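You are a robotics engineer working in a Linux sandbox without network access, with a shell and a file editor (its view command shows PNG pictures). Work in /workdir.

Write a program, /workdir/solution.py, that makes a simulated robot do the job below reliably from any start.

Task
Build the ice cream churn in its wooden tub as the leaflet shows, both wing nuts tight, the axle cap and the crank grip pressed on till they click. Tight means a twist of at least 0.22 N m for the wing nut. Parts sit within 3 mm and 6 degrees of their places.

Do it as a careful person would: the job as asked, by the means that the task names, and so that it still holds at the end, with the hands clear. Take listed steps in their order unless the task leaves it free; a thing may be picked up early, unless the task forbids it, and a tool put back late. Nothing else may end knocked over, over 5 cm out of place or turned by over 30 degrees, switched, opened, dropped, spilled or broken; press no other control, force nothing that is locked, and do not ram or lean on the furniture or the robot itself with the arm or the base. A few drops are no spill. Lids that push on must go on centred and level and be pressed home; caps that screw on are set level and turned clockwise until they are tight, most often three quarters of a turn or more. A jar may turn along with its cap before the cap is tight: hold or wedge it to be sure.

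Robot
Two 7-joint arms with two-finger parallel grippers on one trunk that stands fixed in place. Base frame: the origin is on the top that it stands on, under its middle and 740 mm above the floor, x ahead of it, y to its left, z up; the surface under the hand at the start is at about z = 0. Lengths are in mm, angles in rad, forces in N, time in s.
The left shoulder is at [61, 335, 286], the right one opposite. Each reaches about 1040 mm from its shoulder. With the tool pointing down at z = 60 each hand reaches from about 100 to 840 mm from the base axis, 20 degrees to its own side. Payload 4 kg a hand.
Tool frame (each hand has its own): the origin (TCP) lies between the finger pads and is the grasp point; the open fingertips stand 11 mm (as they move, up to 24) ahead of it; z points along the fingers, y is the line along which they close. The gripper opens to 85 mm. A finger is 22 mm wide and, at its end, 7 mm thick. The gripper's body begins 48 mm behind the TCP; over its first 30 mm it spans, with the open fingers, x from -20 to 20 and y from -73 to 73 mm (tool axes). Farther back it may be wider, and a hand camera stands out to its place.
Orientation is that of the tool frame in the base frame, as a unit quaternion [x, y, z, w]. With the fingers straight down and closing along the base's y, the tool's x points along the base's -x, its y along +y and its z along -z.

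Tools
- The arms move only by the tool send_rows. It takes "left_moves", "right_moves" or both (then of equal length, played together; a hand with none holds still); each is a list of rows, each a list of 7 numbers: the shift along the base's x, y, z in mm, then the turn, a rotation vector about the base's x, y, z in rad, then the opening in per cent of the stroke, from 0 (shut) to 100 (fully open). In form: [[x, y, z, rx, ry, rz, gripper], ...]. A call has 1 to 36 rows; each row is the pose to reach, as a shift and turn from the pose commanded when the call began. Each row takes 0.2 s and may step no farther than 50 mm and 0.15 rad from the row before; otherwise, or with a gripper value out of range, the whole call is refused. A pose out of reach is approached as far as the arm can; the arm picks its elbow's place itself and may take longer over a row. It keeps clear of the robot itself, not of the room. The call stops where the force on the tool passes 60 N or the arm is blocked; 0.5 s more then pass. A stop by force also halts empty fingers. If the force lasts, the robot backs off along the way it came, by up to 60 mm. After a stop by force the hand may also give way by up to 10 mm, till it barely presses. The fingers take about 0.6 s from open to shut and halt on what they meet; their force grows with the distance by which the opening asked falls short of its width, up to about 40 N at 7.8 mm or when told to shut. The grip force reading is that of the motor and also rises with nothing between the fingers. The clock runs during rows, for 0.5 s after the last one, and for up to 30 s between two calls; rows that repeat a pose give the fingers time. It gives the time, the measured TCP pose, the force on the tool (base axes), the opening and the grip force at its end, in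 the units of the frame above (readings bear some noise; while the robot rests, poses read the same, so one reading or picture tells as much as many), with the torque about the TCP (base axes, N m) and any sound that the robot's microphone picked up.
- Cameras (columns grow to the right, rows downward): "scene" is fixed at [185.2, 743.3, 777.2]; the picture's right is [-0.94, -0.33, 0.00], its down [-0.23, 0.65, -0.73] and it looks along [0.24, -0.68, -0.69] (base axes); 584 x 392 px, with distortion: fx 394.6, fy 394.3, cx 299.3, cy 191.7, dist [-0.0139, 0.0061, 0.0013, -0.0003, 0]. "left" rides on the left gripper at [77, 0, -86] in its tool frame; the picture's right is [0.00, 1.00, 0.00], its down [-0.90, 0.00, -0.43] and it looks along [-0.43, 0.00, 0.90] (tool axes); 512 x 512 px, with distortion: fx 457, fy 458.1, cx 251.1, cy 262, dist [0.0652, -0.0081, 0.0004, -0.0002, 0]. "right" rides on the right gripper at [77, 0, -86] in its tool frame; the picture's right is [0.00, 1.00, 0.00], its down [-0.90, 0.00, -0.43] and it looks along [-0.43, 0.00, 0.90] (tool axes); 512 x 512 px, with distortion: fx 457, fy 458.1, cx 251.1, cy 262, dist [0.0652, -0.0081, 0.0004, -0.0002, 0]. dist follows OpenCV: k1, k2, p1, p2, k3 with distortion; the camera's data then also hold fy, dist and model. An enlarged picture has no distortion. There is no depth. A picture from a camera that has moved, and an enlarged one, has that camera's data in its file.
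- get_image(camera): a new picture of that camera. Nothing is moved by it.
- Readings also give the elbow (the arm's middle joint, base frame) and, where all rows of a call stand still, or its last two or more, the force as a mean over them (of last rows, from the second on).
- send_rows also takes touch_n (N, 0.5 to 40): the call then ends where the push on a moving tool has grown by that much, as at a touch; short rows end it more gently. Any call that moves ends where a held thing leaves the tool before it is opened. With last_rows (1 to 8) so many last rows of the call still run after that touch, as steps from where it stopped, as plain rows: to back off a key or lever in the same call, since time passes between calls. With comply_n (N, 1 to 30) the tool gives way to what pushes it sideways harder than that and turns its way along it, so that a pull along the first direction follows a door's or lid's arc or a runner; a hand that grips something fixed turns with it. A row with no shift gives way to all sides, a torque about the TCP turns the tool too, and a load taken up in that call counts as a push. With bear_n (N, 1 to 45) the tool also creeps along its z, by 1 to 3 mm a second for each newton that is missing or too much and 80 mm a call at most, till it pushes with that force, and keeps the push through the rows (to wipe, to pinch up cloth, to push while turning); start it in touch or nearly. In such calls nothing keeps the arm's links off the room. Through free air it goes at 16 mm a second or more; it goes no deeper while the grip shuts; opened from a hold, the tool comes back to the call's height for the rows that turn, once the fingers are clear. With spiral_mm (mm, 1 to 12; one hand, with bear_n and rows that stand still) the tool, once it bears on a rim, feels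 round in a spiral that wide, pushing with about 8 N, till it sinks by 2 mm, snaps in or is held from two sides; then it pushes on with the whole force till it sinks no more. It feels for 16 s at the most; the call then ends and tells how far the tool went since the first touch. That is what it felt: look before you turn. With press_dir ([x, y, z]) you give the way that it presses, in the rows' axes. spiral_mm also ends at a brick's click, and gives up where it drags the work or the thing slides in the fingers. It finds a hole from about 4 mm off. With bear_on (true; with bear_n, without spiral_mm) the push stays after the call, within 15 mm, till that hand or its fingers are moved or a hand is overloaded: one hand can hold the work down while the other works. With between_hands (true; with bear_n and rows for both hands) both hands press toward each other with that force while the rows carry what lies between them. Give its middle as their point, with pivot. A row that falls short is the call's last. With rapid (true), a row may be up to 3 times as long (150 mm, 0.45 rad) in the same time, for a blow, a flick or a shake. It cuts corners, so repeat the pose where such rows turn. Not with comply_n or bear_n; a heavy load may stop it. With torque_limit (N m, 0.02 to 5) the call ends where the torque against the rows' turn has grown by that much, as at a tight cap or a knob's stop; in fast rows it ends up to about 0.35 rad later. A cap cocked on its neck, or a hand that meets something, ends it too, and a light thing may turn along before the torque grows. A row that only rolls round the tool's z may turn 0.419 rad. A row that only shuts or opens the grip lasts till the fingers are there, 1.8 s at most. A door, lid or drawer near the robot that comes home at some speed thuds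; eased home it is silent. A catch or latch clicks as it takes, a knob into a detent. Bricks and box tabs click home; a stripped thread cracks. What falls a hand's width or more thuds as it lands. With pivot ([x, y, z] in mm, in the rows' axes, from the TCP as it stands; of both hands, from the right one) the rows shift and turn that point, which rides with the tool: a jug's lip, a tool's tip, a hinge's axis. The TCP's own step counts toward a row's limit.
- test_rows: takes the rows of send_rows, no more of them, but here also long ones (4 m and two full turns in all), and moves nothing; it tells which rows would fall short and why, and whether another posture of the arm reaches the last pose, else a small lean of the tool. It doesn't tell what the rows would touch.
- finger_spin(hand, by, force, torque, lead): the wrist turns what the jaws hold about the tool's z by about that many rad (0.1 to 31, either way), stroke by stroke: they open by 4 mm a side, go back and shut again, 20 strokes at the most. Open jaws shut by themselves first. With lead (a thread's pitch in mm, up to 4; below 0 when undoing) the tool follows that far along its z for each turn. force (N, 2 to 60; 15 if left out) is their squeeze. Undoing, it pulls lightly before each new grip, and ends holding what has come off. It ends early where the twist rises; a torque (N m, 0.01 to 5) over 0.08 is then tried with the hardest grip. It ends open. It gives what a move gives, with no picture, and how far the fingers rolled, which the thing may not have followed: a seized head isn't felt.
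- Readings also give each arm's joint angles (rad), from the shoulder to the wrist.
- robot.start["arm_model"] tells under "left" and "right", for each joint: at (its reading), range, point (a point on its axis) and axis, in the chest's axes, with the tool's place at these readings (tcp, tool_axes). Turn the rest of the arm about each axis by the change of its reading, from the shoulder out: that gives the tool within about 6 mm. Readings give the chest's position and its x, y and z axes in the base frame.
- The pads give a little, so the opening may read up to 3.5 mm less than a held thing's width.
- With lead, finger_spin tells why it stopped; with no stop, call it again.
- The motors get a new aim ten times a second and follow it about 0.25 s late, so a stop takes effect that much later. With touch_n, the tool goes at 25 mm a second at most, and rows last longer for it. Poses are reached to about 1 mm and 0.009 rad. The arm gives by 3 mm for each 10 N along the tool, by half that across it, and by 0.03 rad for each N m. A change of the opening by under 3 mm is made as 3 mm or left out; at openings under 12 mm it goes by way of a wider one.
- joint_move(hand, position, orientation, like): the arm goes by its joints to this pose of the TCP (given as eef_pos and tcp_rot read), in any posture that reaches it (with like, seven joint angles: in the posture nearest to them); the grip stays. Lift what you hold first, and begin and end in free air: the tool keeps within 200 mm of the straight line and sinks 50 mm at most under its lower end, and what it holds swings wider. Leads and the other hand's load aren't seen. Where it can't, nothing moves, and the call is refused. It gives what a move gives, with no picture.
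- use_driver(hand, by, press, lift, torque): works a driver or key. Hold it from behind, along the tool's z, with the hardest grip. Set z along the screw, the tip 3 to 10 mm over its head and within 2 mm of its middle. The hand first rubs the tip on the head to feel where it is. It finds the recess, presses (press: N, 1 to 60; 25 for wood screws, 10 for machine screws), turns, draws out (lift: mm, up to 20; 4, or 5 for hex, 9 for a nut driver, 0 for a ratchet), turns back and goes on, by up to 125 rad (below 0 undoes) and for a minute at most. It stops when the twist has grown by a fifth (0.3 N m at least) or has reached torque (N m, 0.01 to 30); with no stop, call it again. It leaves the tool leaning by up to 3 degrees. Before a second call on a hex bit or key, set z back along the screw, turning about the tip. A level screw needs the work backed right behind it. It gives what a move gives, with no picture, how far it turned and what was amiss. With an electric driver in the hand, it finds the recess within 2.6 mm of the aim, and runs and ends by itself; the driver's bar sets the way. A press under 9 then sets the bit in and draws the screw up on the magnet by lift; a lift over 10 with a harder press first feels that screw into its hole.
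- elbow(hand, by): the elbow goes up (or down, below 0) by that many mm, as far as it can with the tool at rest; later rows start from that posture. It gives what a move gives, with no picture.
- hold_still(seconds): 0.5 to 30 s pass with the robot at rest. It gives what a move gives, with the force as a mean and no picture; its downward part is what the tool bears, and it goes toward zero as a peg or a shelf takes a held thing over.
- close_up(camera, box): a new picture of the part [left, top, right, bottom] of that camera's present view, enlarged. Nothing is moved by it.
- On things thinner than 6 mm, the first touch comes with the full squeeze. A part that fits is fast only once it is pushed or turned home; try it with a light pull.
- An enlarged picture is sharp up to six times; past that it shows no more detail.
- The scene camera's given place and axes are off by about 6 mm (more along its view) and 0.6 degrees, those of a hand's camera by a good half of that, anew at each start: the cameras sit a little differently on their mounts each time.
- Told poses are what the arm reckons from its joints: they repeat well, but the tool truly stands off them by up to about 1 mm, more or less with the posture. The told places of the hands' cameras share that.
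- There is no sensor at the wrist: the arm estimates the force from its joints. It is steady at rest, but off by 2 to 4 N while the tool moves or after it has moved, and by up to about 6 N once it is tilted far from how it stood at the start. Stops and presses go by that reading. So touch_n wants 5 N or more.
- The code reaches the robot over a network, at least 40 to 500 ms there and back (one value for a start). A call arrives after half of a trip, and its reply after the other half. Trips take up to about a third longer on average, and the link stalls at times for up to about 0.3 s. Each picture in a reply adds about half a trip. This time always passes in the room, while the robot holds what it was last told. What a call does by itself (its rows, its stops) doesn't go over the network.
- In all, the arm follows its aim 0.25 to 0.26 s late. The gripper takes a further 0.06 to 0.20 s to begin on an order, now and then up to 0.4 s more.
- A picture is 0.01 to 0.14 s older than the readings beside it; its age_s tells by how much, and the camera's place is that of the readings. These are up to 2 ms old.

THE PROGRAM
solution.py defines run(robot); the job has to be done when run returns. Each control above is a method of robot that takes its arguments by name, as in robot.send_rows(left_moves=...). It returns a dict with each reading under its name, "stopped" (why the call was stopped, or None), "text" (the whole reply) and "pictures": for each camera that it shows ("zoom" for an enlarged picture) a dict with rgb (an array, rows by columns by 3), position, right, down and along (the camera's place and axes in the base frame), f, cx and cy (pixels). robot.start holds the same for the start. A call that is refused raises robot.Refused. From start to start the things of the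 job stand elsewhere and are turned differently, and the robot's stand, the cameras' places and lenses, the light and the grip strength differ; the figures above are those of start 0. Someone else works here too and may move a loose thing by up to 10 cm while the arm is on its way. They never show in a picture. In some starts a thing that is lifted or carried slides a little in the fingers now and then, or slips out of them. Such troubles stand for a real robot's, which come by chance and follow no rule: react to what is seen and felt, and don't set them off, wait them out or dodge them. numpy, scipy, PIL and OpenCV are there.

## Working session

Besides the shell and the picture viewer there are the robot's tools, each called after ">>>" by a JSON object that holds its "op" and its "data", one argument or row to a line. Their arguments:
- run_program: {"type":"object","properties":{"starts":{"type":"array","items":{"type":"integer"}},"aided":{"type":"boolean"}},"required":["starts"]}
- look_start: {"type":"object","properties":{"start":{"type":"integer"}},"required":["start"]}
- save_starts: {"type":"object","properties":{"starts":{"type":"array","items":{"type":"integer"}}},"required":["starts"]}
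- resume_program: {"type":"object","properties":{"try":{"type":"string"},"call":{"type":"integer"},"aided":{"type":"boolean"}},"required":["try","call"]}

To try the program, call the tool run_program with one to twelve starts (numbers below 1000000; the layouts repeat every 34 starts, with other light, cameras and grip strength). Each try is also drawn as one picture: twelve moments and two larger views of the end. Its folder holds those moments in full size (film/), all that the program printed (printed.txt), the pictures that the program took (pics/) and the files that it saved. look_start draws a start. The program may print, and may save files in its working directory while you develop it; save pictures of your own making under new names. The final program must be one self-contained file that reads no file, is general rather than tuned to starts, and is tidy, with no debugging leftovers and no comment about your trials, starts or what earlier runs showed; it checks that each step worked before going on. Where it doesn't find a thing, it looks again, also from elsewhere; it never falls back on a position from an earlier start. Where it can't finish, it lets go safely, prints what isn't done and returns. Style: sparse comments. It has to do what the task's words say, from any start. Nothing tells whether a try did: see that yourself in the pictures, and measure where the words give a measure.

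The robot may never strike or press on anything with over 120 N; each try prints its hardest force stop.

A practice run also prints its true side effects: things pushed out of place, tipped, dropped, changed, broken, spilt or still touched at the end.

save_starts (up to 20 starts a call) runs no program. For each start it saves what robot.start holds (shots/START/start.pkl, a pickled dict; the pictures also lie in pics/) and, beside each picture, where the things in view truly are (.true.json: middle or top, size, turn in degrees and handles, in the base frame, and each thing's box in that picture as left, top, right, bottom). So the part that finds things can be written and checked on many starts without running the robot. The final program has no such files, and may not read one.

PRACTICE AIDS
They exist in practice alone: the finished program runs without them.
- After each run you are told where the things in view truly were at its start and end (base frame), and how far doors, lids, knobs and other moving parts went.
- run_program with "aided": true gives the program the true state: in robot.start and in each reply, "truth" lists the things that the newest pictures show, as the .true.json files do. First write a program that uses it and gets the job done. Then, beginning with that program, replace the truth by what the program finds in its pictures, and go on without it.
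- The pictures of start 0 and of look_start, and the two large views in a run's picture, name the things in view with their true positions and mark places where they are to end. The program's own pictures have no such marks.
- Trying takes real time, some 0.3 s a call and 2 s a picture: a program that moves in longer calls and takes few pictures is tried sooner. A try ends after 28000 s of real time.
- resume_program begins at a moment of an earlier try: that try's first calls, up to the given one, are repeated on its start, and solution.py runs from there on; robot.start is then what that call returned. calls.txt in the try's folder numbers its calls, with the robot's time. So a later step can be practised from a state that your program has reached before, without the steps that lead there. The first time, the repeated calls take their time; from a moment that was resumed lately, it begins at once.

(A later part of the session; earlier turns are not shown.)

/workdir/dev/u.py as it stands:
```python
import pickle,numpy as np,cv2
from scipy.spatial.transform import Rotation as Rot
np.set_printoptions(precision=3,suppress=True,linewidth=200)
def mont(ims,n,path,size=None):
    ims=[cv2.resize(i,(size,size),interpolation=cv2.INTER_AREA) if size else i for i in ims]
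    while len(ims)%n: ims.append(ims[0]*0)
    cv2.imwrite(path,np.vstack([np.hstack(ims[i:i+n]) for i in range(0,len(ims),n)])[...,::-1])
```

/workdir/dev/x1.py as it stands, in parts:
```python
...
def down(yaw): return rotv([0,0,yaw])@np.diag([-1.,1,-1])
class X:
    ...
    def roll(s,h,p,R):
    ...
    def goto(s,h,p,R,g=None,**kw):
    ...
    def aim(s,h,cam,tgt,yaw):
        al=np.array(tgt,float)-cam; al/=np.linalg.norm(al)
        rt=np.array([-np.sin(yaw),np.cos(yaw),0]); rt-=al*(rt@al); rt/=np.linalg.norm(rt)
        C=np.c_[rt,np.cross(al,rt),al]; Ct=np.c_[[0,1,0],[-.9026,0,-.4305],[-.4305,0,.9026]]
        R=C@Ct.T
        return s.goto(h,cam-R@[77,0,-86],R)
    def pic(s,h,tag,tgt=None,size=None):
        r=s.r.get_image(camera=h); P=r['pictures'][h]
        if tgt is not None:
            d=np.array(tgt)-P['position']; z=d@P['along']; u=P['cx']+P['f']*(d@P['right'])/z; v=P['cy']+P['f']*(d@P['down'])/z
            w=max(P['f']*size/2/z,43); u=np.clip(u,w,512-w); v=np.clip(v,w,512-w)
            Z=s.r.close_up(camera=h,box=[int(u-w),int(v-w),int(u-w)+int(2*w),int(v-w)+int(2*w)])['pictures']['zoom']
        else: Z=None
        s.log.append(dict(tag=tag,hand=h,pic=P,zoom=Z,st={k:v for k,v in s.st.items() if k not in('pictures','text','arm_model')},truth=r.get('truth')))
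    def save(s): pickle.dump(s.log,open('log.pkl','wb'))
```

View /workdir/pics/m0.png

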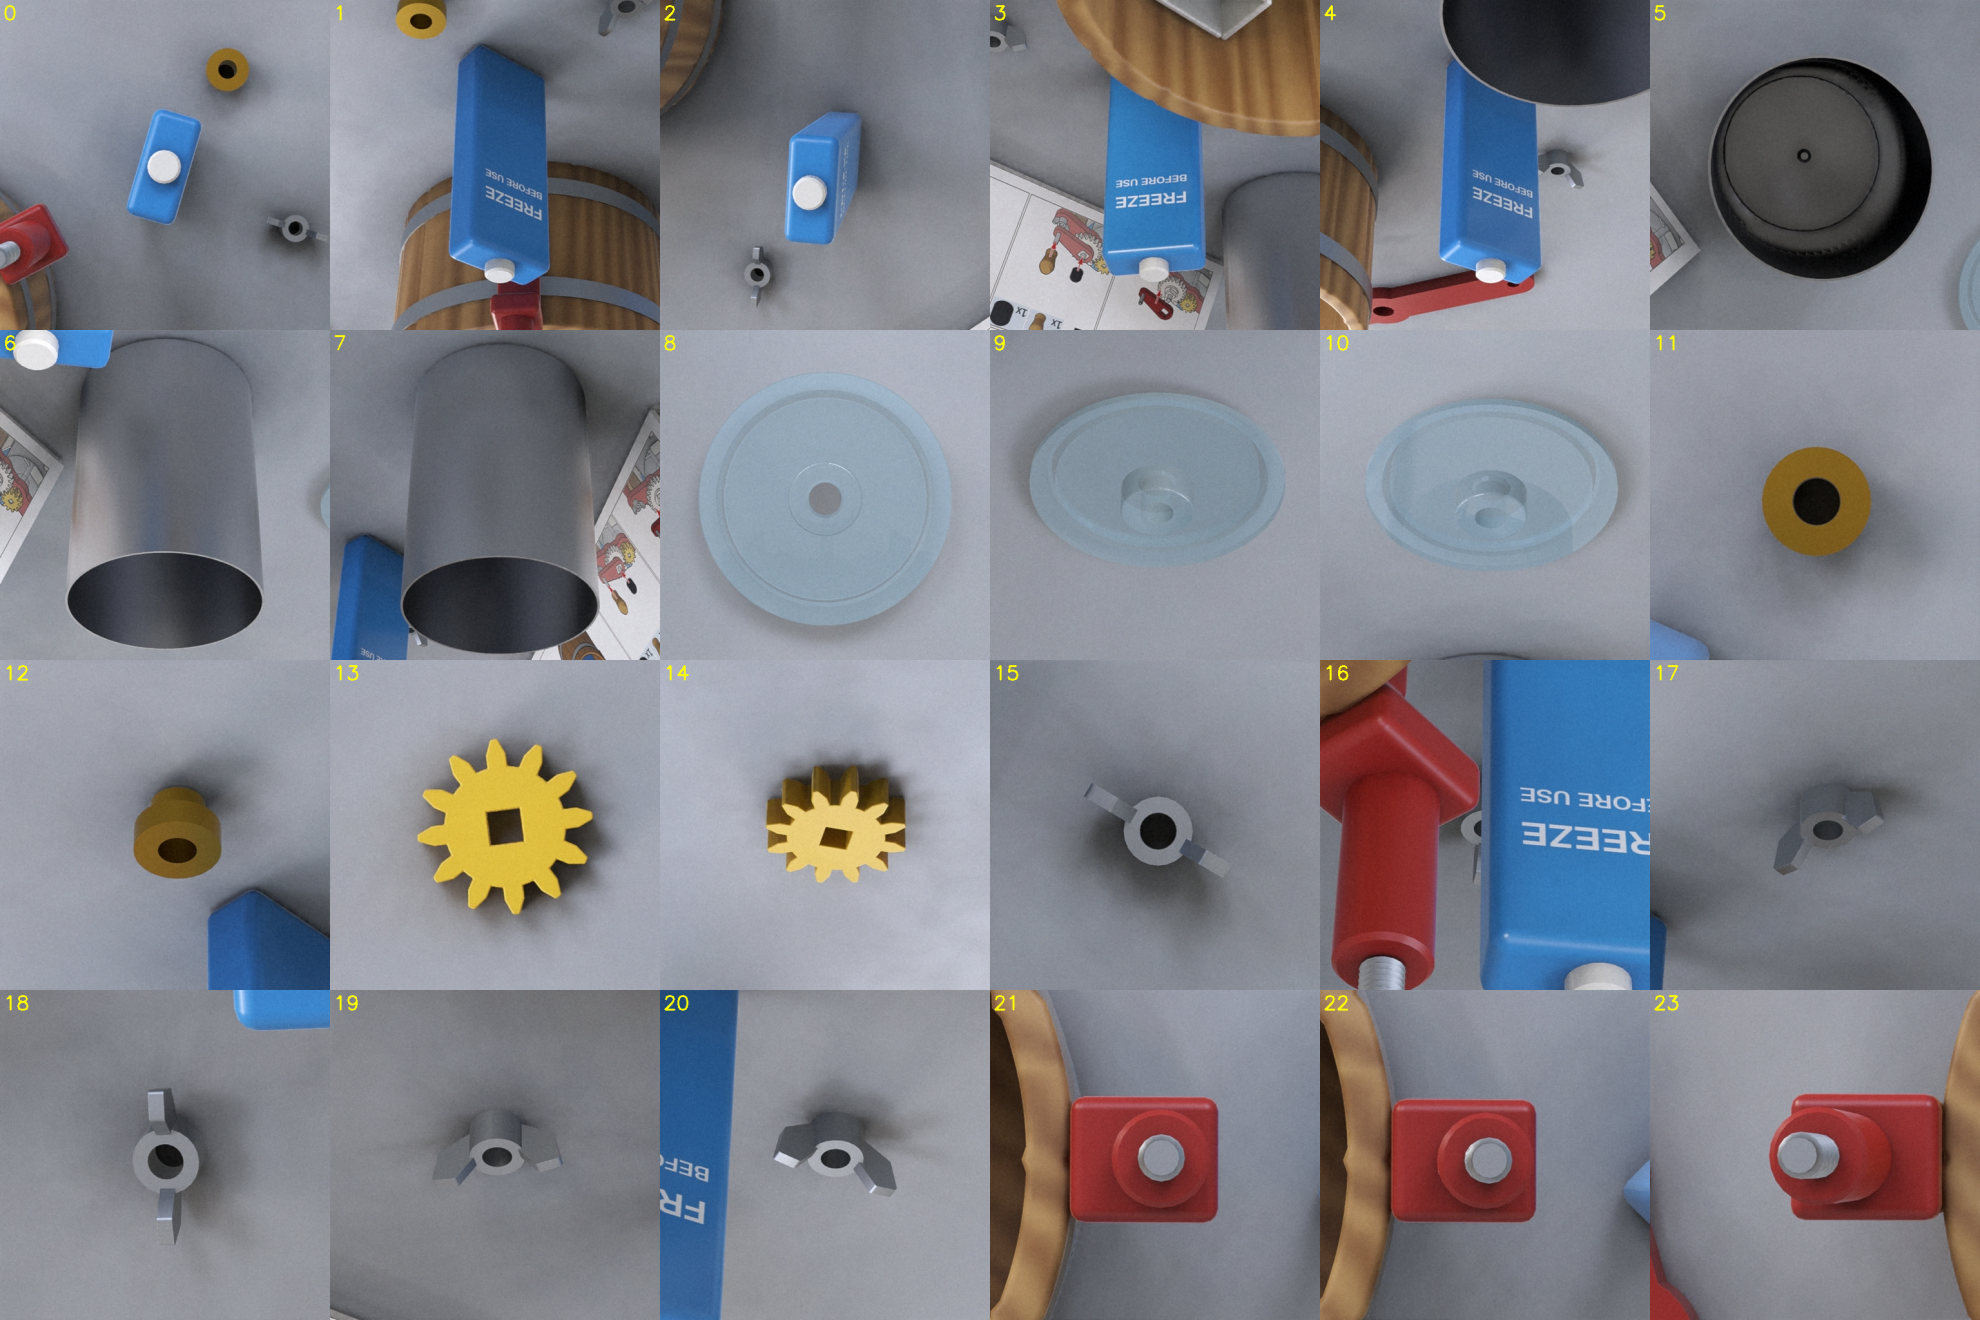

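View /workdir/pics/m1.png

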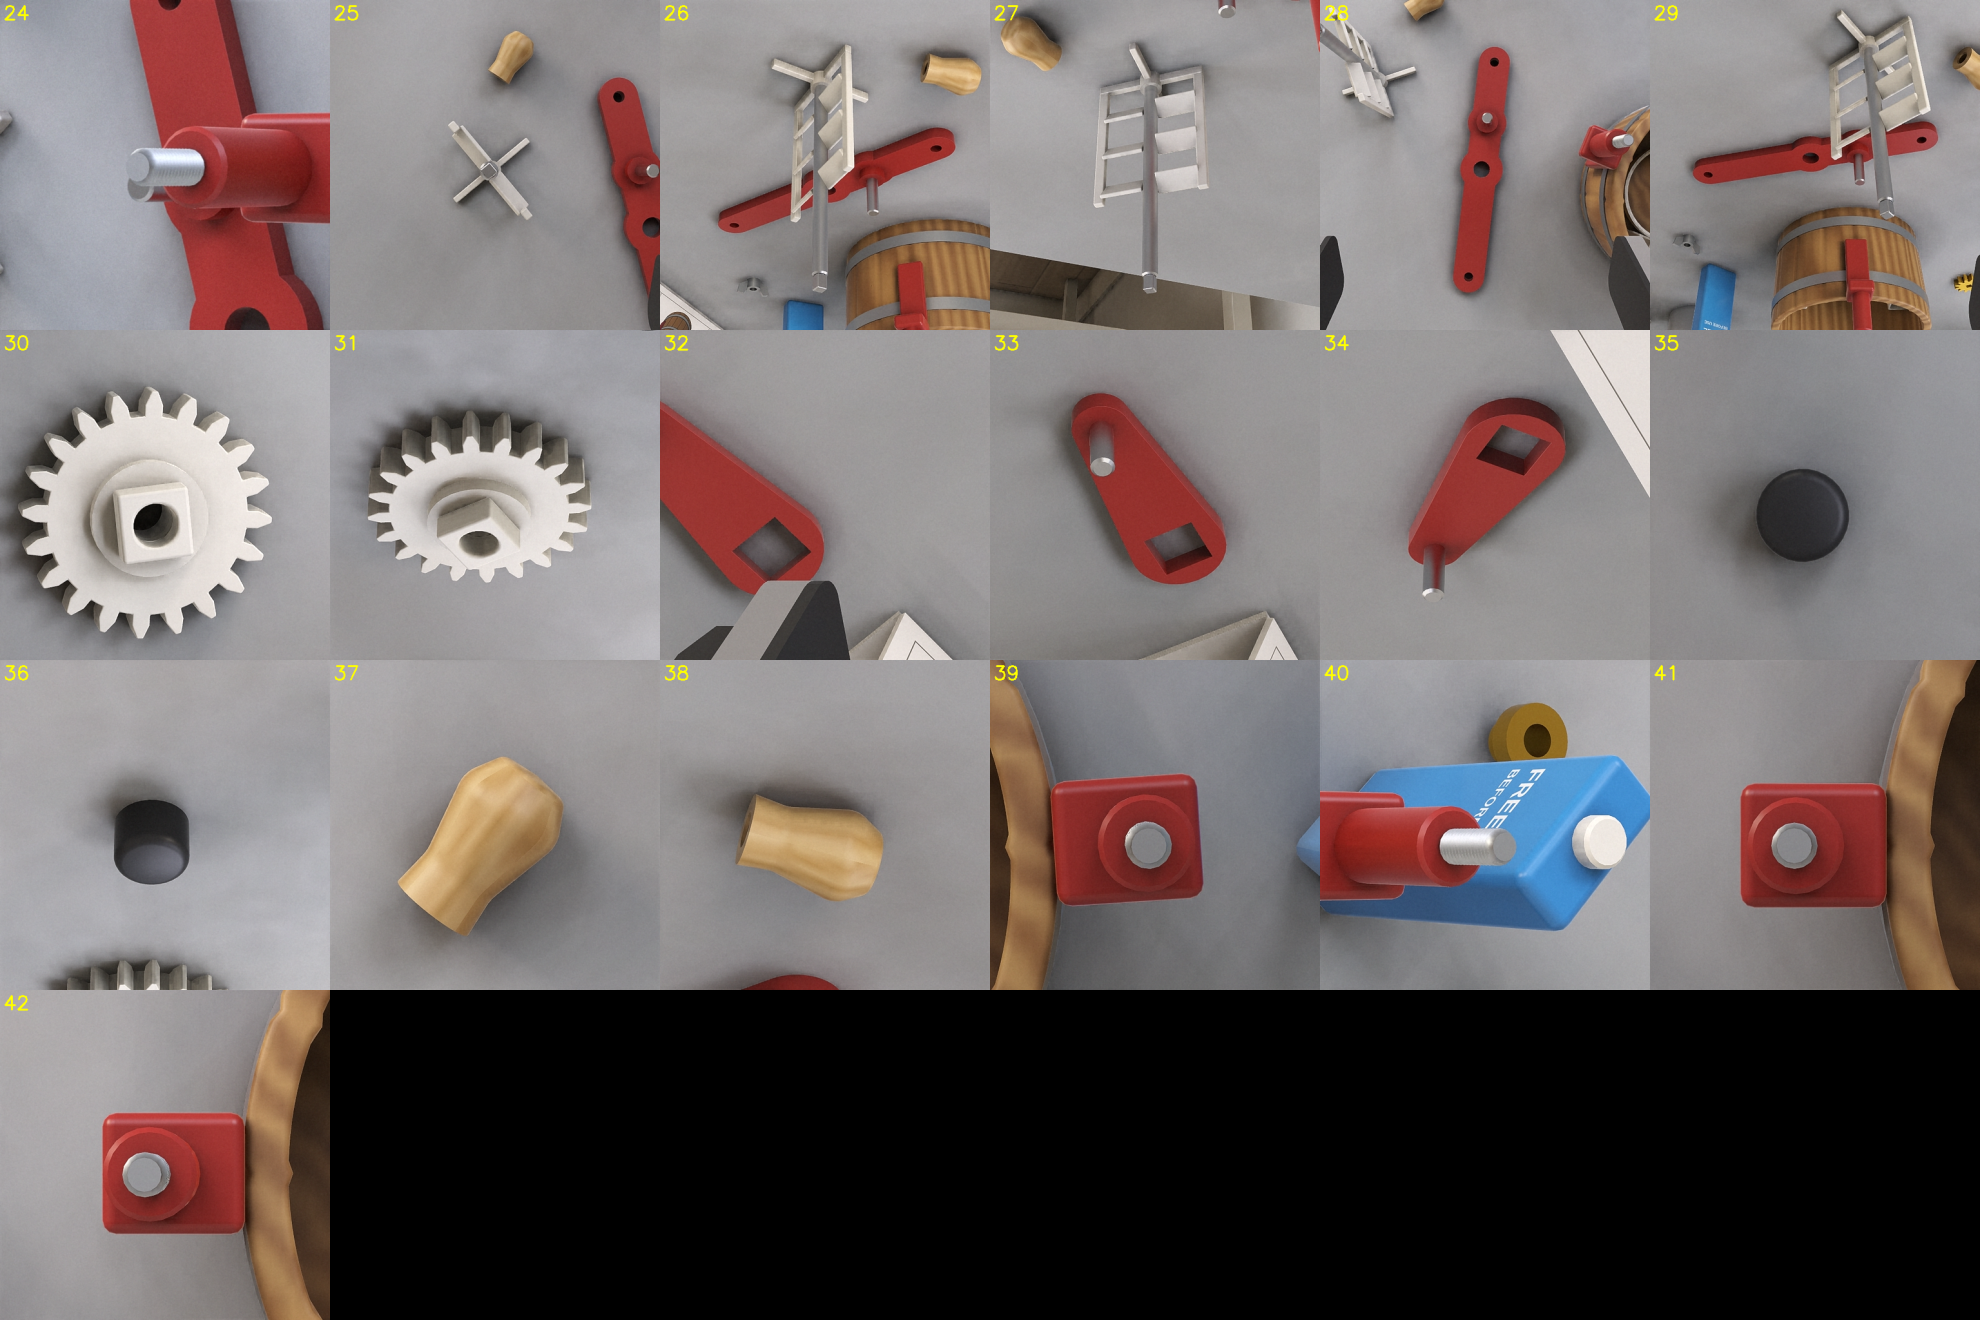

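```bash
cd /workdir
cat > dev/p1_base.py <<'E'
"""Builds the ice cream churn in its tub, in the order of the leaflet.

Lengths are in mm and angles in rad; poses are 4 x 4 matrices.
"""
import itertools

import cv2
import numpy as np
from scipy.spatial.transform import Rotation

PI = np.pi
X, Y, Z = np.eye(3)
HANDS = ("left", "right")


class Trouble(Exception):
    """A step did not work out."""


# ---------------------------------------------------------------- geometry

def unit(v):
    v = np.asarray(v, float)
    return v / np.maximum(np.linalg.norm(v, axis=-1, keepdims=True), 1e-12)


def norm(v):
    return float(np.linalg.norm(v))


def wrap(angle, period=2 * PI):
    return (angle + period / 2) % period - period / 2


def pose(at=(0, 0, 0), rot=None):
    T = np.eye(4)
    T[:3, 3] = at
    if rot is not None:
        T[:3, :3] = rot
    return T


def shift(x=0.0, y=0.0, z=0.0):
    return pose((x, y, z))


def turn(vector):
    return pose(rot=cv2.Rodrigues(np.asarray(vector, float))[0])


def flat(x, y, yaw, z=0.0):
    return shift(x, y, z) @ turn(Z * yaw)


def nudge(step):
    return pose(step[:3]) @ turn(step[3:])


def inv(T):
    return pose(-T[:3, :3].T @ T[:3, 3], T[:3, :3].T)


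def apply(T, points):
    return np.asarray(points, float) @ T[:3, :3].T + T[:3, 3]


def rotvec(T):
    return Rotation.from_matrix(T[:3, :3]).as_rotvec()


def heading(v):
    return float(np.arctan2(v[1], v[0]))


def yaw_of(T):
    return heading(T[:3, 0])


def way(angle):
    return np.array([np.cos(angle), np.sin(angle), 0.0])


def angle_between(a, b):
    return float(np.arctan2(norm(np.cross(a, b)), np.dot(a, b)))


def swing(a, b):
    """The shortest turn that takes direction a to b, as a rotation vector."""
    return unit(np.cross(a, b)) * angle_between(a, b)


def circle(r, at=(0, 0), first=0.0, last=2 * PI):
    a = np.linspace(first, last, 49)
    a = a[:-1] if last - first > 6.28 else a
    return np.c_[at[0] + r * np.cos(a), at[1] + r * np.sin(a)]


def rectangle(width, depth, at=(0, 0)):
    return np.array([[1, -1], [1, 1], [-1, 1], [-1, -1]]) * (width / 2, depth / 2) + at

E
cat > dev/p2_shape.py <<'E'

# ---------------------------------------------------------------- shapes

class Raster:
    """A plane figure, slightly shrunk, for quick inside tests."""

    def __init__(self, outline, holes=(), cell=0.25):
        self.low, self.cell = outline.min(0) - 1.0, cell
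        size = ((outline.max(0) + 1.0 - self.low) / cell).astype(int) + 1
        mask = np.zeros(size[::-1], np.uint8)
        for ring, value in [(outline, 1)] + [(h, 0) for h in holes]:
            cv2.fillPoly(mask, [np.round((ring - self.low) / cell).astype(np.int32)], value)
        self.mask = cv2.erode(mask, np.ones((3, 3), np.uint8)) > 0

    def holds(self, u, v):
        i = np.clip((u - self.low[0]) / self.cell + 0.5, 0, self.mask.shape[1] - 1).astype(int)
        j = np.clip((v - self.low[1]) / self.cell + 0.5, 0, self.mask.shape[0] - 1).astype(int)
        return self.mask[j, i]


class Shape:
    """The solids of a part and the edges that a camera can see of it.

    An edge sample is a row: point, tangent, way out of the material, group.
    """

    def __init__(self, step):
        self.step = step
        self.edges = np.zeros((0, 10))
        self.walls = np.zeros((0, 7))
        self.solids = []
        self.corners = np.zeros((0, 3))
        self.groups = 0

    def outline(self, ring, z, frame=np.eye(4), hole=False):
        """Adds an anticlockwise outline at height z."""
        legs = np.roll(ring, -1, 0) - ring
        ends = np.cumsum(np.linalg.norm(legs, axis=1))
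        count = max(16, int(ends[-1] / self.step / 4) * 4)
        along = (np.arange(count) + 0.5) * ends[-1] / count
        k = np.searchsorted(ends, along)
        t = unit(legs[k])
        p = ring[k] + legs[k] - t * (ends[k] - along)[:, None]
        t = np.c_[t, np.zeros(count)] @ frame[:3, :3].T
        out = np.cross(t, frame[:3, 2]) * (-1 if hole else 1)
        self.add_edges(apply(frame, np.c_[p, np.full(count, z)]), t, out)
        return self

    def line(self, a, b, out):
        a, b = np.array(a, float), np.array(b, float)
        count = max(2, int(norm(b - a) / self.step))
        p = a + np.outer((np.arange(count) + 0.5) / count, b - a)
        self.add_edges(p, np.tile(unit(b - a), (count, 1)), np.tile(unit(out), (count, 1)))
        return self

    def add_edges(self, p, t, out):
        self.edges = np.r_[self.edges, np.c_[p, t, out, np.full(len(p), self.groups)]]
        self.groups += 1

    def prism(self, ring, z0, z1, holes=(), faces="tb", frame=np.eye(4)):
        """Adds an upright prism, with the edges of its top, bottom or vertical corners."""
        raster, back = Raster(ring, holes), inv(frame)

        def solid(p):
            q = apply(back, p)
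            return raster.holds(q[..., 0], q[..., 1]) & (q[..., 2] > z0 + 0.3) & (q[..., 2] < z1 - 0.3)

        self.solids.append(solid)
        for face, z in (("b", z0), ("t", z1)):
            self.corners = np.r_[self.corners, apply(frame, np.c_[ring, np.full(len(ring), z)])]
            if face in faces:
                self.outline(ring, z, frame)
                for hole in holes:
                    self.outline(hole, z, frame, hole=True)
        if "v" in faces:
            for p in ring:
                out = frame[:3, :2] @ (p - ring.mean(0))
                self.line(apply(frame, [*p, z0]), apply(frame, [*p, z1]), out)
        return self

    def lathe(self, profile, rings=(), at=(0, 0), walls=None):
        """Adds a turned solid; its (r, z) profile runs up the outside and down the inside."""
        profile = np.array(profile, float)
        raster = Raster(np.where(profile * (1, 0) + (0, 1) > 0, profile, -1.0))
        self.solids.append(lambda p: raster.holds(np.hypot(p[..., 0] - at[0], p[..., 1] - at[1]), p[..., 2]))
        for k, (r, z) in enumerate(profile):
            self.corners = np.r_[self.corners, np.c_[circle(r, at)[::2], np.full(24, z)]]
            if k in rings:
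                self.outline(circle(r, at), z, hole=r < profile[abs(profile[:, 1] - z) < 0.1, 0].max())
        for k, (a, b) in enumerate(zip(profile, profile[1:])):
            if b[1] - a[1] > 1.5 and a[0] > 0 and (walls is None or k in walls):
                count = max(1, round(norm(b - a) / self.step))
                for s in (np.arange(count) + 0.5) / count:
                    row = [*at, *(a + s * (b - a)), *unit(b - a), self.groups]
                    self.walls = np.r_[self.walls, [row]]
                self.groups += 1
        return self

    def samples(self, eye):
        """All edge samples, with the contours of turned solids as seen from the eye."""
        x, y, r, z, dr, dz, group = self.walls.T
        dx, dy = eye[0] - x, eye[1] - y
        cos = (r + dr / dz * (eye[2] - z)) / np.maximum(np.hypot(dx, dy), 1e-6)
        rows = [self.edges]
        for side in (1, -1):
            a = np.arctan2(dy, dx) + side * np.arccos(np.clip(cos, -1, 1))
            c, s = np.cos(a), np.sin(a)
            contour = np.c_[x + r * c, y + r * s, z, dr * c, dr * s, dz, c, s, 0 * c, group]
            rows.append(contour[abs(cos) < 0.9])
        return np.concatenate(rows)

    def hides(self, points, eye):
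        """Which points have this shape between them and the eye."""
        low, high = self.corners.min(0), self.corners.max(0)
        ray = unit(eye - points) + 1e-9
        a, b = (low - points) / ray, (high - points) / ray
        near, far = np.maximum(np.minimum(a, b).max(1), 0.8), np.maximum(a, b).min(1)
        hit = np.flatnonzero(near < far)
        hidden = np.zeros(len(points), bool)
        if len(hit):
            count = int(np.clip((far - near)[hit].max() / 0.8, 2, 120))
            s = near[hit, None] + (far - near)[hit, None] * np.linspace(0, 1, count) ** 1.5
            p = points[hit, None] + ray[hit, None] * s[..., None]
            for solid in self.solids:
                hidden[hit] |= solid(p).any(1)
        return hidden

E
cat > dev/p4_view.py <<'E'

# ---------------------------------------------------------------- pictures

class View:
    """A picture without distortion, with the pose of its camera."""

    def __init__(self, picture, mount=np.eye(4), hand=None):
        self.rgb, self.f = picture["rgb"], picture["f"]
        self.centre = np.array([picture["cx"], picture["cy"]])
        if "dist" in picture:
            given = np.array([[self.f, 0, self.centre[0]], [0, picture["fy"], self.centre[1]], [0, 0, 1]])
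            wanted = given.copy()
            wanted[1, 1] = self.f
            size = self.rgb.shape[1::-1]
            maps = cv2.initUndistortRectifyMap(given, np.array(picture["dist"], float), None, wanted, size, cv2.CV_32FC1)
            self.rgb = cv2.remap(self.rgb, *maps, cv2.INTER_CUBIC, borderMode=cv2.BORDER_REPLICATE)
        axes = np.c_[picture["right"], picture["down"], picture["along"]]
        self.told = pose(picture["position"], Rotation.from_matrix(axes).as_matrix())
        self.T = self.told @ mount
        self.hand = hand
        self.blockers = []
        self.log = cv2.GaussianBlur(np.log(self.rgb.astype(np.float32) + 20), (0, 0), 0.8)
        self.fields = {}

    @property
    def eye(self):
        return self.T[:3, 3]

    def project(self, points):
        q = (points - self.eye) @ self.T[:3, :3]
        return self.centre + self.f * q[..., :2] / np.maximum(q[..., 2:], 1.0)

    def inside(self, uv, margin=4):
        return ((uv > margin) & (uv < np.array(self.rgb.shape[1::-1]) - 1 - margin)).all(-1)

    def on_plane(self, uv, z):
        uv = np.asarray(uv, float)
        ray = np.concatenate([(uv - self.centre) / self.f, np.ones_like(uv[..., :1])], -1) @ self.T[:3, :3].T
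        return self.eye + ray * ((z - self.eye[2]) / np.minimum(ray[..., 2:], -0.02))

    def scale(self, point):
        """Pixels per mm at a point."""
        return self.f / max((point - self.eye) @ self.T[:3, 2], 1.0)

    def sees(self, points, others=()):
        seen = self.inside(self.project(points))
        for shape, T in [*self.blockers, *others]:
            back = inv(T)
            seen[seen] = ~shape.hides(apply(back, points[seen]), apply(back, self.eye))
        return seen

    def edges_of(self, shape, T, others=()):
        """The edge samples of a shape at pose T that this picture should show."""
        rows = shape.samples(apply(inv(T), self.eye))
        p = apply(T, rows[:, :3])
        across = np.linalg.norm(np.cross(rows[:, 3:6] @ T[:3, :3].T, unit(p - self.eye)), axis=1)
        return rows[self.sees(p, [(shape, T), *others]) & (across > 0.3)]

    def trace(self, rows, T):
        """Pixels of edge samples, and the normals of the edges there."""
        p = apply(T, rows[:, :3])
        uv = self.project(p)
        t = unit(self.project(p + 0.1 * rows[:, 3:6] @ T[:3, :3].T) - uv)
        return uv, np.c_[t[:, 1], -t[:, 0]]

    def pick(self, image, uv):
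        uv = uv.astype(np.float32)
        return cv2.remap(image, uv[..., 0], uv[..., 1], cv2.INTER_LINEAR, borderMode=cv2.BORDER_REPLICATE)

    def find_edges(self, uv, normal, reach):
        """Offset to the clearest edge near each pixel along its normal, and that edge's strength."""
        s = np.arange(-np.ceil(reach) - 2, np.ceil(reach) + 2.1, 0.5)
        line = uv[:, None] + normal[:, None] * s[:, None]
        side = np.c_[-normal[:, 1], normal[:, 0]][:, None]
        colour = sum(self.pick(self.log, line + k * side) for k in (-1.5, 0, 1.5)) / 3
        slope = np.linalg.norm(colour[:, 4:] - colour[:, :-4], axis=2) / 2
        s = s[3:-3]
        before, here, after = slope[:, :-2], slope[:, 1:-1], slope[:, 2:]
        merit = np.sqrt(here) * np.exp(-0.5 * (s / (0.7 * reach)) ** 2) * ((here >= before) & (here > after))
        k = merit.argmax(1)
        i = np.arange(len(k))
        bend = np.minimum(before[i, k] - 2 * here[i, k] + after[i, k], -1e-9)
        offset = s[k] + np.clip(0.25 * (before[i, k] - after[i, k]) / bend, -0.5, 0.5)
        return offset, here[i, k] * (merit[i, k] > 0)

    def field(self, blur):
        """Edge direction at each pixel (as the doubled angle), faint edges counting less."""
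        blur = max(0.5, round(2 * blur) / 2)
        if blur not in self.fields:
            if 0 not in self.fields:
                gx, gy = (cv2.Sobel(self.log, cv2.CV_32F, *d, scale=1 / 8) for d in ((1, 0), (0, 1)))
                a, b, c = (gx * gx).sum(2), (gy * gy).sum(2), (gx * gy).sum(2)
                self.fields[0] = np.dstack([a - b, 2 * c]) / (a + b + FAINT ** 2)[..., None]
            self.fields[blur] = cv2.GaussianBlur(self.fields[0], (0, 0), blur)
        return self.fields[blur]


FAINT = 0.03

E
cat > dev/d_fit.py <<'E'
import sys,pickle; sys.path.insert(0,'dev')
from u import mont
for f in ['p1_base','p2_shape','p3_parts','p4_view']: exec(open(f'dev/{f}.py').read())
np.set_printoptions(precision=2,suppress=True,linewidth=200)
def overlay(v,items,up=1):
    im=cv2.resize(v.rgb,None,fx=up,fy=up,interpolation=cv2.INTER_CUBIC)
    for sh,T in items:
        rows=v.edges_of(sh,T); uv,n=v.trace(rows,T)
        for p in uv: cv2.circle(im,tuple(np.round(((p+.5)*up-.5)*16).astype(int)),12,(0,255,0),-1,cv2.LINE_AA,4)
    return im
def bundle(obs,shape,poses,mounts,free_mount=False,free_dims=True,view_sig=0,reaches=(4,3,2,1.2,.8,.6),dimsig=2,posedof=(0,1,5),fixpose=False):
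    """obs: list of (view, pose index). reach in mm"""
    G=shape.groups; dims=np.zeros((G,2)); nv=len(obs); vs=np.zeros((nv,3)); hs=list(mounts)
    npar=6*len(poses)+6*len(hs)+2*G+3*nv; o1=6*len(poses); o2=o1+6*len(hs); o3=o2+2*G
    for reach in reaches:
        A=[];b=[];W=[];gs=[]
        for i,(v,k) in enumerate(obs):
            v.T=pose(vs[i])@v.told@mounts[v.hand]; T=poses[k]
            rows=v.edges_of(shape,T).copy()
            if len(rows)<3: continue
            g=rows[:,9].astype(int); rows[:,:3]+=rows[:,6:9]*dims[g,:1]+Z*dims[g,1:]
            uv,n=v.trace(rows,T); p=apply(T,rows[:,:3]); sc=v.scale(p.mean(0))
            off,stg=v.find_edges(uv,n,max(reach*sc,1.5))
            Jw=np.stack([((v.project(p+.01*e)-uv)*n).sum(1)/.01 for e in np.eye(3)],1)
            J=np.zeros((len(p),npar)); Jo=Jw@T[:3,:3]
            J[:,6*k:6*k+6]=np.c_[Jo,np.cross(rows[:,:3],Jo)]
            Jc=Jw@v.T[:3,:3]; pc=apply(inv(v.T),p); h=hs.index(v.hand)
            J[:,o1+6*h:o1+6*h+6]=-np.c_[Jc,np.cross(pc,Jc)]
            J[np.arange(len(p)),o2+2*g]=(Jo*rows[:,6:9]).sum(1); J[np.arange(len(p)),o2+2*g+1]=Jo[:,2]
            J[:,o3+3*i:o3+3*i+3]=-Jw
            A.append(J/sc);b.append(off/sc);W.append(stg**2/(stg**2+FAINT**2));gs.append(g)
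        A=np.concatenate(A);b=np.concatenate(b);W=np.concatenate(W);gs=np.concatenate(gs)
        sig=np.full(npar,1e-7); cur=np.zeros(npar)
        for k in range(len(poses)):
            for d in posedof: sig[6*k+d]=(30 if d<3 else .3) if not fixpose else 1e-7
        if free_mount: sig[o1:o2]=np.tile([5,5,5,.01,.01,.01],len(hs))
        if free_dims is not False:
            sig[o2:o3]=dimsig*(np.ones((G,2)) if free_dims is True else free_dims).ravel()+1e-7; cur[o2:o3]=dims.ravel()
        if view_sig: sig[o3:]=view_sig; cur[o3:]=vs.ravel()
        x=np.zeros(npar)
        for c in (2,1,.5,.35,.25):
            w=W/(1+((b-A@x)/(c*reach))**2)**2/.5**2
            x=np.linalg.solve(A.T@(A*w[:,None])+np.diag(1/sig**2),A.T@(w*b)-cur/sig**2)
        for k in range(len(poses)): poses[k]=poses[k]@nudge(x[6*k:6*k+6])
        for j,h in enumerate(hs): mounts[h]=mounts[h]@nudge(x[o1+6*j:o1+6*j+6])
        dims+=x[o2:o3].reshape(G,2); vs+=x[o3:].reshape(nv,3)
    r=b-A@x
    allr=shape.samples(np.array([300.,0,100]))
    for i,(v,k) in enumerate(obs): v.T=pose(vs[i])@v.told@mounts[v.hand]
    if free_dims is not False:
      for g in range(G):
        m=gs==g; e=allr[allr[:,9]==g]
        if m.sum()>3 and len(e): print(f' g{g} lo{e[:,:3].min(0).round(1)} hi{e[:,:3].max(0).round(1)} n={m.sum()} w={W[m].mean():.2f} dout={dims[g,0]:.2f} dz={dims[g,1]:.2f} mad={np.median(abs(r[m])):.2f}')
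    print('mad',np.median(abs(r)))
    return vs
def show(T): return np.r_[T[:3,3],np.degrees(rotvec(T))]
E
cat > dev/p3_parts.py <<'E'
def make_tub():
    s = Shape(3.0)
    s.lathe([(0, 0), (90, 0), (93, 110), (85, 110), (82, 10), (0, 10)], walls=())
    s.lathe([(50.5, 10), (50.5, 18), (47, 18), (47, 10)], rings=(1, 2), walls=())
    for side in (1, -1):
        at = (0, 65 * side)
        s.prism(rectangle(56, 30, at), 10, 85, [rectangle(51, 25, at)], "t")
        at = (112 * side, 0)
        s.prism(rectangle(32, 26, (108 * side, 0)), 108, 120, faces="")
        s.lathe([(0, 120), (9, 120), (9, 158), (8, 159), (0, 159)], at=at)
        s.lathe([(0, 159), (4, 159), (4, 179), (3, 180), (0, 180)], rings=(3,), at=at)
    return s
E
cat > dev/t.py <<'E'
exec(open('dev/d_fit.py').read())
L=pickle.load(open('runs/005_start0/log.pkl','rb'))
tub=make_tub(); T=flat(345,0,-PI/2)
V=[View(l['pic'],hand=l['hand']) for l in L if l['tag'].startswith('cal')]
mounts={'left':np.eye(4),'right':np.eye(4)}
poses=[T]
vs=bundle([(v,0) for v in V],tub,poses,mounts,True,True,0,reaches=(8,6,5,4,3,2,1.5,1,1,1),fixpose=True,dimsig=4)
print(show(mounts['left']),show(mounts['right']))
mont([overlay(V[i],[(tub,T)]) for i in (0,6,11)],3,'pics/m.png')
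E
python3 dev/t.py
```

```text
 g0 lo[-50.4 -50.4  18. ] hi[50.4 50.4 18. ] n=1860 w=0.99 dout=1.06 dz=4.35 mad=0.54
 g1 lo[-46.9 -46.9  18. ] hi[46.9 46.9 18. ] n=1852 w=0.99 dout=0.16 dz=0.08 mad=0.56
 g2 lo[-28.  50.  85.] hi[28. 80. 85.] n=1120 w=0.93 dout=-1.99 dz=-1.39 mad=0.64
 g3 lo[-25.5  52.5  85. ] hi[25.5 77.5 85. ] n=960 w=0.95 dout=-0.52 dz=-1.31 mad=0.65
 g4 lo[112.4  -9.  121.5] hi[112.4   9.  156.5] n=370 w=0.80 dout=0.75 dz=-0.00 mad=0.72
 g5 lo[109.1  -2.9 180. ] hi[114.9   2.9 180. ] n=192 w=0.70 dout=0.07 dz=0.15 mad=0.63
 g6 lo[112.1  -4.  160.4] hi[112.1   4.  177.6] n=183 w=0.76 dout=-1.07 dz=0.00 mad=0.69
 g7 lo[-28. -80.  85.] hi[ 28. -50.  85.] n=1120 w=0.95 dout=-2.11 dz=-4.55 mad=0.52
 g8 lo[-25.5 -77.5  85. ] hi[ 25.5 -52.5  85. ] n=960 w=0.97 dout=-0.38 dz=-4.50 mad=0.51
 g9 lo[-111.8   -9.   121.5] hi[-111.8    9.   156.5] n=373 w=0.93 dout=-0.40 dz=0.00 mad=0.46
 g10 lo[-114.9   -2.9  180. ] hi[-109.1    2.9  180. ] n=192 w=0.74 dout=0.08 dz=1.29 mad=0.55
 g11 lo[-112.    -4.   160.4] hi[-112.     4.   177.6] n=183 w=0.91 dout=-0.10 dz=0.00 mad=0.39
mad 0.5593059943999256
[ 0.63  2.67 -2.2   0.05 -0.09 -0.47] [ 3.63  0.39 -6.38  0.55  0.07  0.09]
```

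View /workdir/pics/m.png

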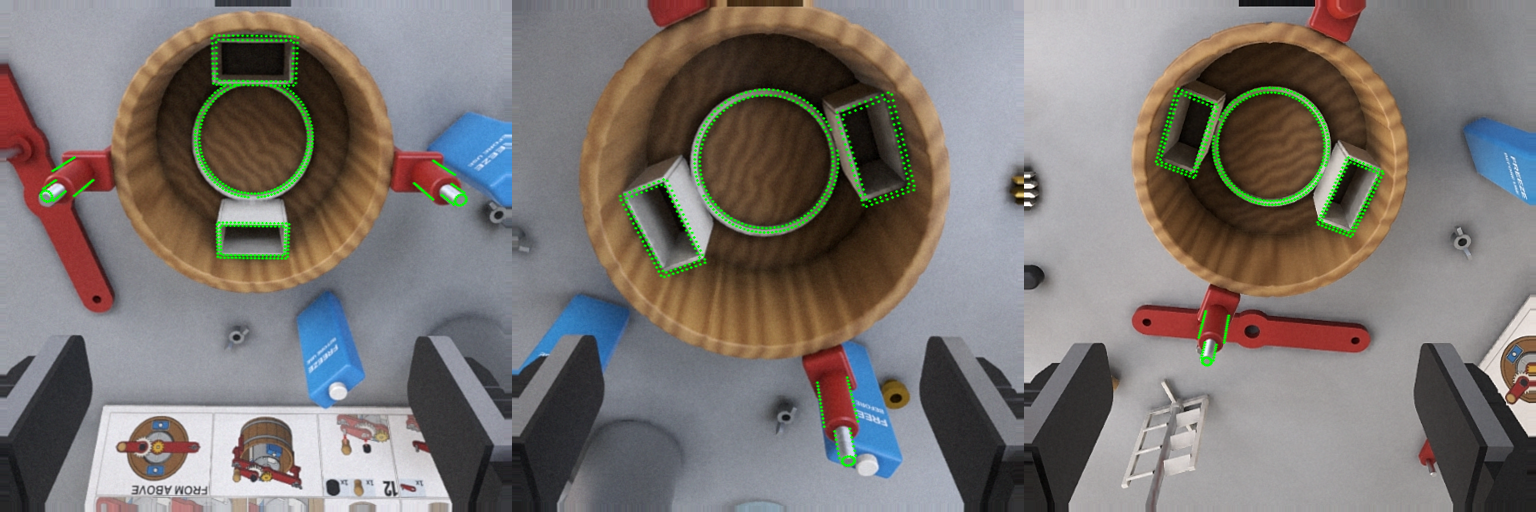

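```bash
cd /workdir; cat > dev/d_sift.py <<'E'
exec(open('dev/d_fit.py').read())
from scipy.optimize import least_squares
def matches(V,tol=8,maxpairs=400):
    sift=cv2.SIFT_create(contrastThreshold=0.015); F=[]
    for v in V:
        m=np.full(v.rgb.shape[:2],255,np.uint8); m[325:,:110]=0; m[325:,400:]=0; m[:12]=0
        k,d=sift.detectAndCompute(cv2.cvtColor(v.rgb,cv2.COLOR_RGB2GRAY),m); F.append((np.array([p.pt for p in k])-0.25,d))
    M=[]
    bf=cv2.BFMatcher()
    for i,j in itertools.combinations(range(len(V)),2):
        if norm(V[i].eye-V[j].eye)<30: continue
        mm=[a for a,b in bf.knnMatch(F[i][1],F[j][1],2) if a.distance<.7*b.distance]
        if len(mm)<5: continue
        a=F[i][0][[m.queryIdx for m in mm]]; b=F[j][0][[m.trainIdx for m in mm]]
        ok=abs(gap(V[i],V[i].T,a,V[j],V[j].T,b)[0])<tol
        if ok.sum()>4: M.append((i,j,a[ok],b[ok]))
    return M
def gap(v,T,a,w,U,b):
    r=unit(np.c_[(a-v.centre)/v.f,np.ones(len(a))])@T[:3,:3].T; s=unit(np.c_[(b-w.centre)/w.f,np.ones(len(b))])@U[:3,:3].T
    n=np.cross(r,s); d=U[:3,3]-T[:3,3]
    t=(np.cross(d,s)*n).sum(1)/(n*n).sum(1)
    return unit(n)@d, T[:3,3]+r*t[:,None]
E
cat > dev/t.py <<'E'
exec(open('dev/d_sift.py').read())
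L=[l for l in pickle.load(open('runs/005_start0/log.pkl','rb')) if l['tag'].startswith('cal')]
for h in HANDS:
    Ls=[l for l in L if l['hand']==h]
    V=[View(l['pic'],hand=h) for l in Ls]
    M=matches(V); print(h,len(M),sum(len(m[2]) for m in M))
    for mode in ('cam','tcp','free'):
        base=[v.told.copy() for v in V]
        if mode=='tcp':
            Ct=np.c_[[0,1,0],[-.9026,0,-.4305],[-.4305,0,.9026]]
            for B,l in zip(base,Ls): B[:3,3]=np.array(l['st'][h+'_eef_pos'])+B[:3,:3]@Ct.T@[77,0,-86]
        def Ts(x): return [B@nudge(x[:6]*[1,1,1,.01,.01,.01])@(nudge(x[6+6*i:12+6*i]*[1,1,1,.002,.002,.002]) if mode=='free' else np.eye(4)) for i,B in enumerate(base)]
        def res(x):
            T=Ts(x); return np.concatenate([gap(V[i],T[i],a,V[j],T[j],b)[0] for i,j,a,b in M]+[x[:6]*.02,x[6:]*.3])
        r=least_squares(res,np.zeros(6+(6*len(V) if mode=='free' else 0)),loss='cauchy',f_scale=.4)
        print(mode,r.x[:6],np.median(abs(r.fun)))
        if mode=='free': print(r.x[6:].reshape(-1,6))
        if mode=='cam':
            T=Ts(r.x); P=np.concatenate([gap(V[i],T[i],a,V[j],T[j],b)[1] for i,j,a,b in M]); rr=np.hypot(P[:,0]-345,P[:,1])
            print('floor z',np.median(P[rr<44,2]),'rim z',np.median(P[(rr>85)&(rr<92),2]))
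E
python3 dev/t.py
```

```text
left 45 2718
cam [  3.7  -10.21  24.94   0.09  -1.96   3.24] 0.443373078087712
floor z -14.928418875335723 rim z 86.90627604681038
tcp [  1.32 -14.81  33.84  -0.05  -0.68   0.69] 0.5041976330587704
free [-0.17 82.8   5.27 44.54  0.36  0.45] 0.00022067905554586608
[[-0.1   0.09 80.3  -0.   -0.    0.  ]
 [ 0.23 -0.05 79.75 -0.    0.    0.  ]
 [-0.46 -0.06 79.8  -0.   -0.    0.  ]
 [-0.03  0.16 80.25 -0.   -0.    0.  ]
 [ 0.33 -0.18 80.63 -0.    0.    0.  ]
 [-0.03  0.29 -0.19  0.    0.    0.  ]
 [ 0.62 -1.12  0.48  0.   -0.    0.  ]
 [-0.05  0.23 -0.81  0.    0.   -0.  ]
 [-0.48 -0.48  0.58  0.    0.   -0.  ]
 [-0.01  1.13 -0.24  0.   -0.   -0.  ]]
right 45 2764
cam [  0.86   7.76 -24.19   0.54   1.4   -2.37] 0.43301396992673097
floor z 35.380311074446126 rim z 137.14046619223691
tcp [ -1.14   8.54 -24.42   0.66   2.44  -4.47] 0.4297496849333115
free [-0.39 83.29  3.92 44.18  1.12  0.14] 0.0002078042612546597
[[ 0.95 -0.37 80.73 -0.    0.    0.  ]
 [-0.86 -0.08 79.59 -0.    0.   -0.  ]
 [ 0.4   0.34 78.56 -0.   -0.    0.  ]
 [-0.31  0.27 79.67  0.    0.    0.  ]
 [-0.09 -0.19 80.09 -0.    0.    0.  ]
 [-0.38 -0.03  0.2   0.   -0.   -0.  ]
 [ 0.6  -0.3   0.68  0.   -0.   -0.  ]
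 [ 0.09  0.56 -0.67  0.   -0.    0.  ]
 [ 0.13 -0.93 -0.09 -0.   -0.    0.  ]
 [-0.4   0.65 -0.23  0.   -0.    0.  ]]
```

```bash
cd /workdir; cat dev/x1.py > solution.py; cat >> solution.py <<'E'
def run(robot):
    x=X(robot)
    x.goto('right',[300,-500,420],down(0))
    for h,park in (('left',[300,500,420]),('right',None)):
        sg=1 if h=='left' else -1
        for cam,yaw in (([345,0,420],0),([200,0,400],0),([230,150*sg,400],-.9*sg),([345,220*sg,400],-1.57*sg),([480,150*sg,400],-2.3*sg),([345,0,420],-1.57*sg),([345,0,420],-3.14*sg),([345,0,420],1.57*sg),([280,-90*sg,400],.9*sg)):
            x.aim(h,np.array(cam,float),[345,0,70],yaw); x.pic(h,'tub',[345,0,70],250)
            for k in (112,-112): x.pic(h,'stud',[345,k,160],70)
        x.aim(h,np.array([345,0,420.]),[345,0,70],0)
        for k in (65,-65): x.pic(h,'pocket',[345+k,0,85],80)
        x.goto(h,[345,0,350],down(0),100)
        for d in ([.5,0,0],[.5,0,0],[.5,0,0],[-.5,0,0],[-.5,0,0],[-.5,0,0],[0,.3,0],[0,.3,0],[0,.3,0],[0,0,0],[0,0,0],[0,0,-1],[0,0,-1]):
            x.st=robot.send_rows(**{h+'_moves':[d+[0,0,0,100]]}); print(d,x.st[h+'_eef_pos'],x.st[h+'_tcp_rot'],x.st[h+'_wrist_force'])
        if park: x.goto(h,park,down(0))
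    x.save()
E
```

```text
(no output)
```

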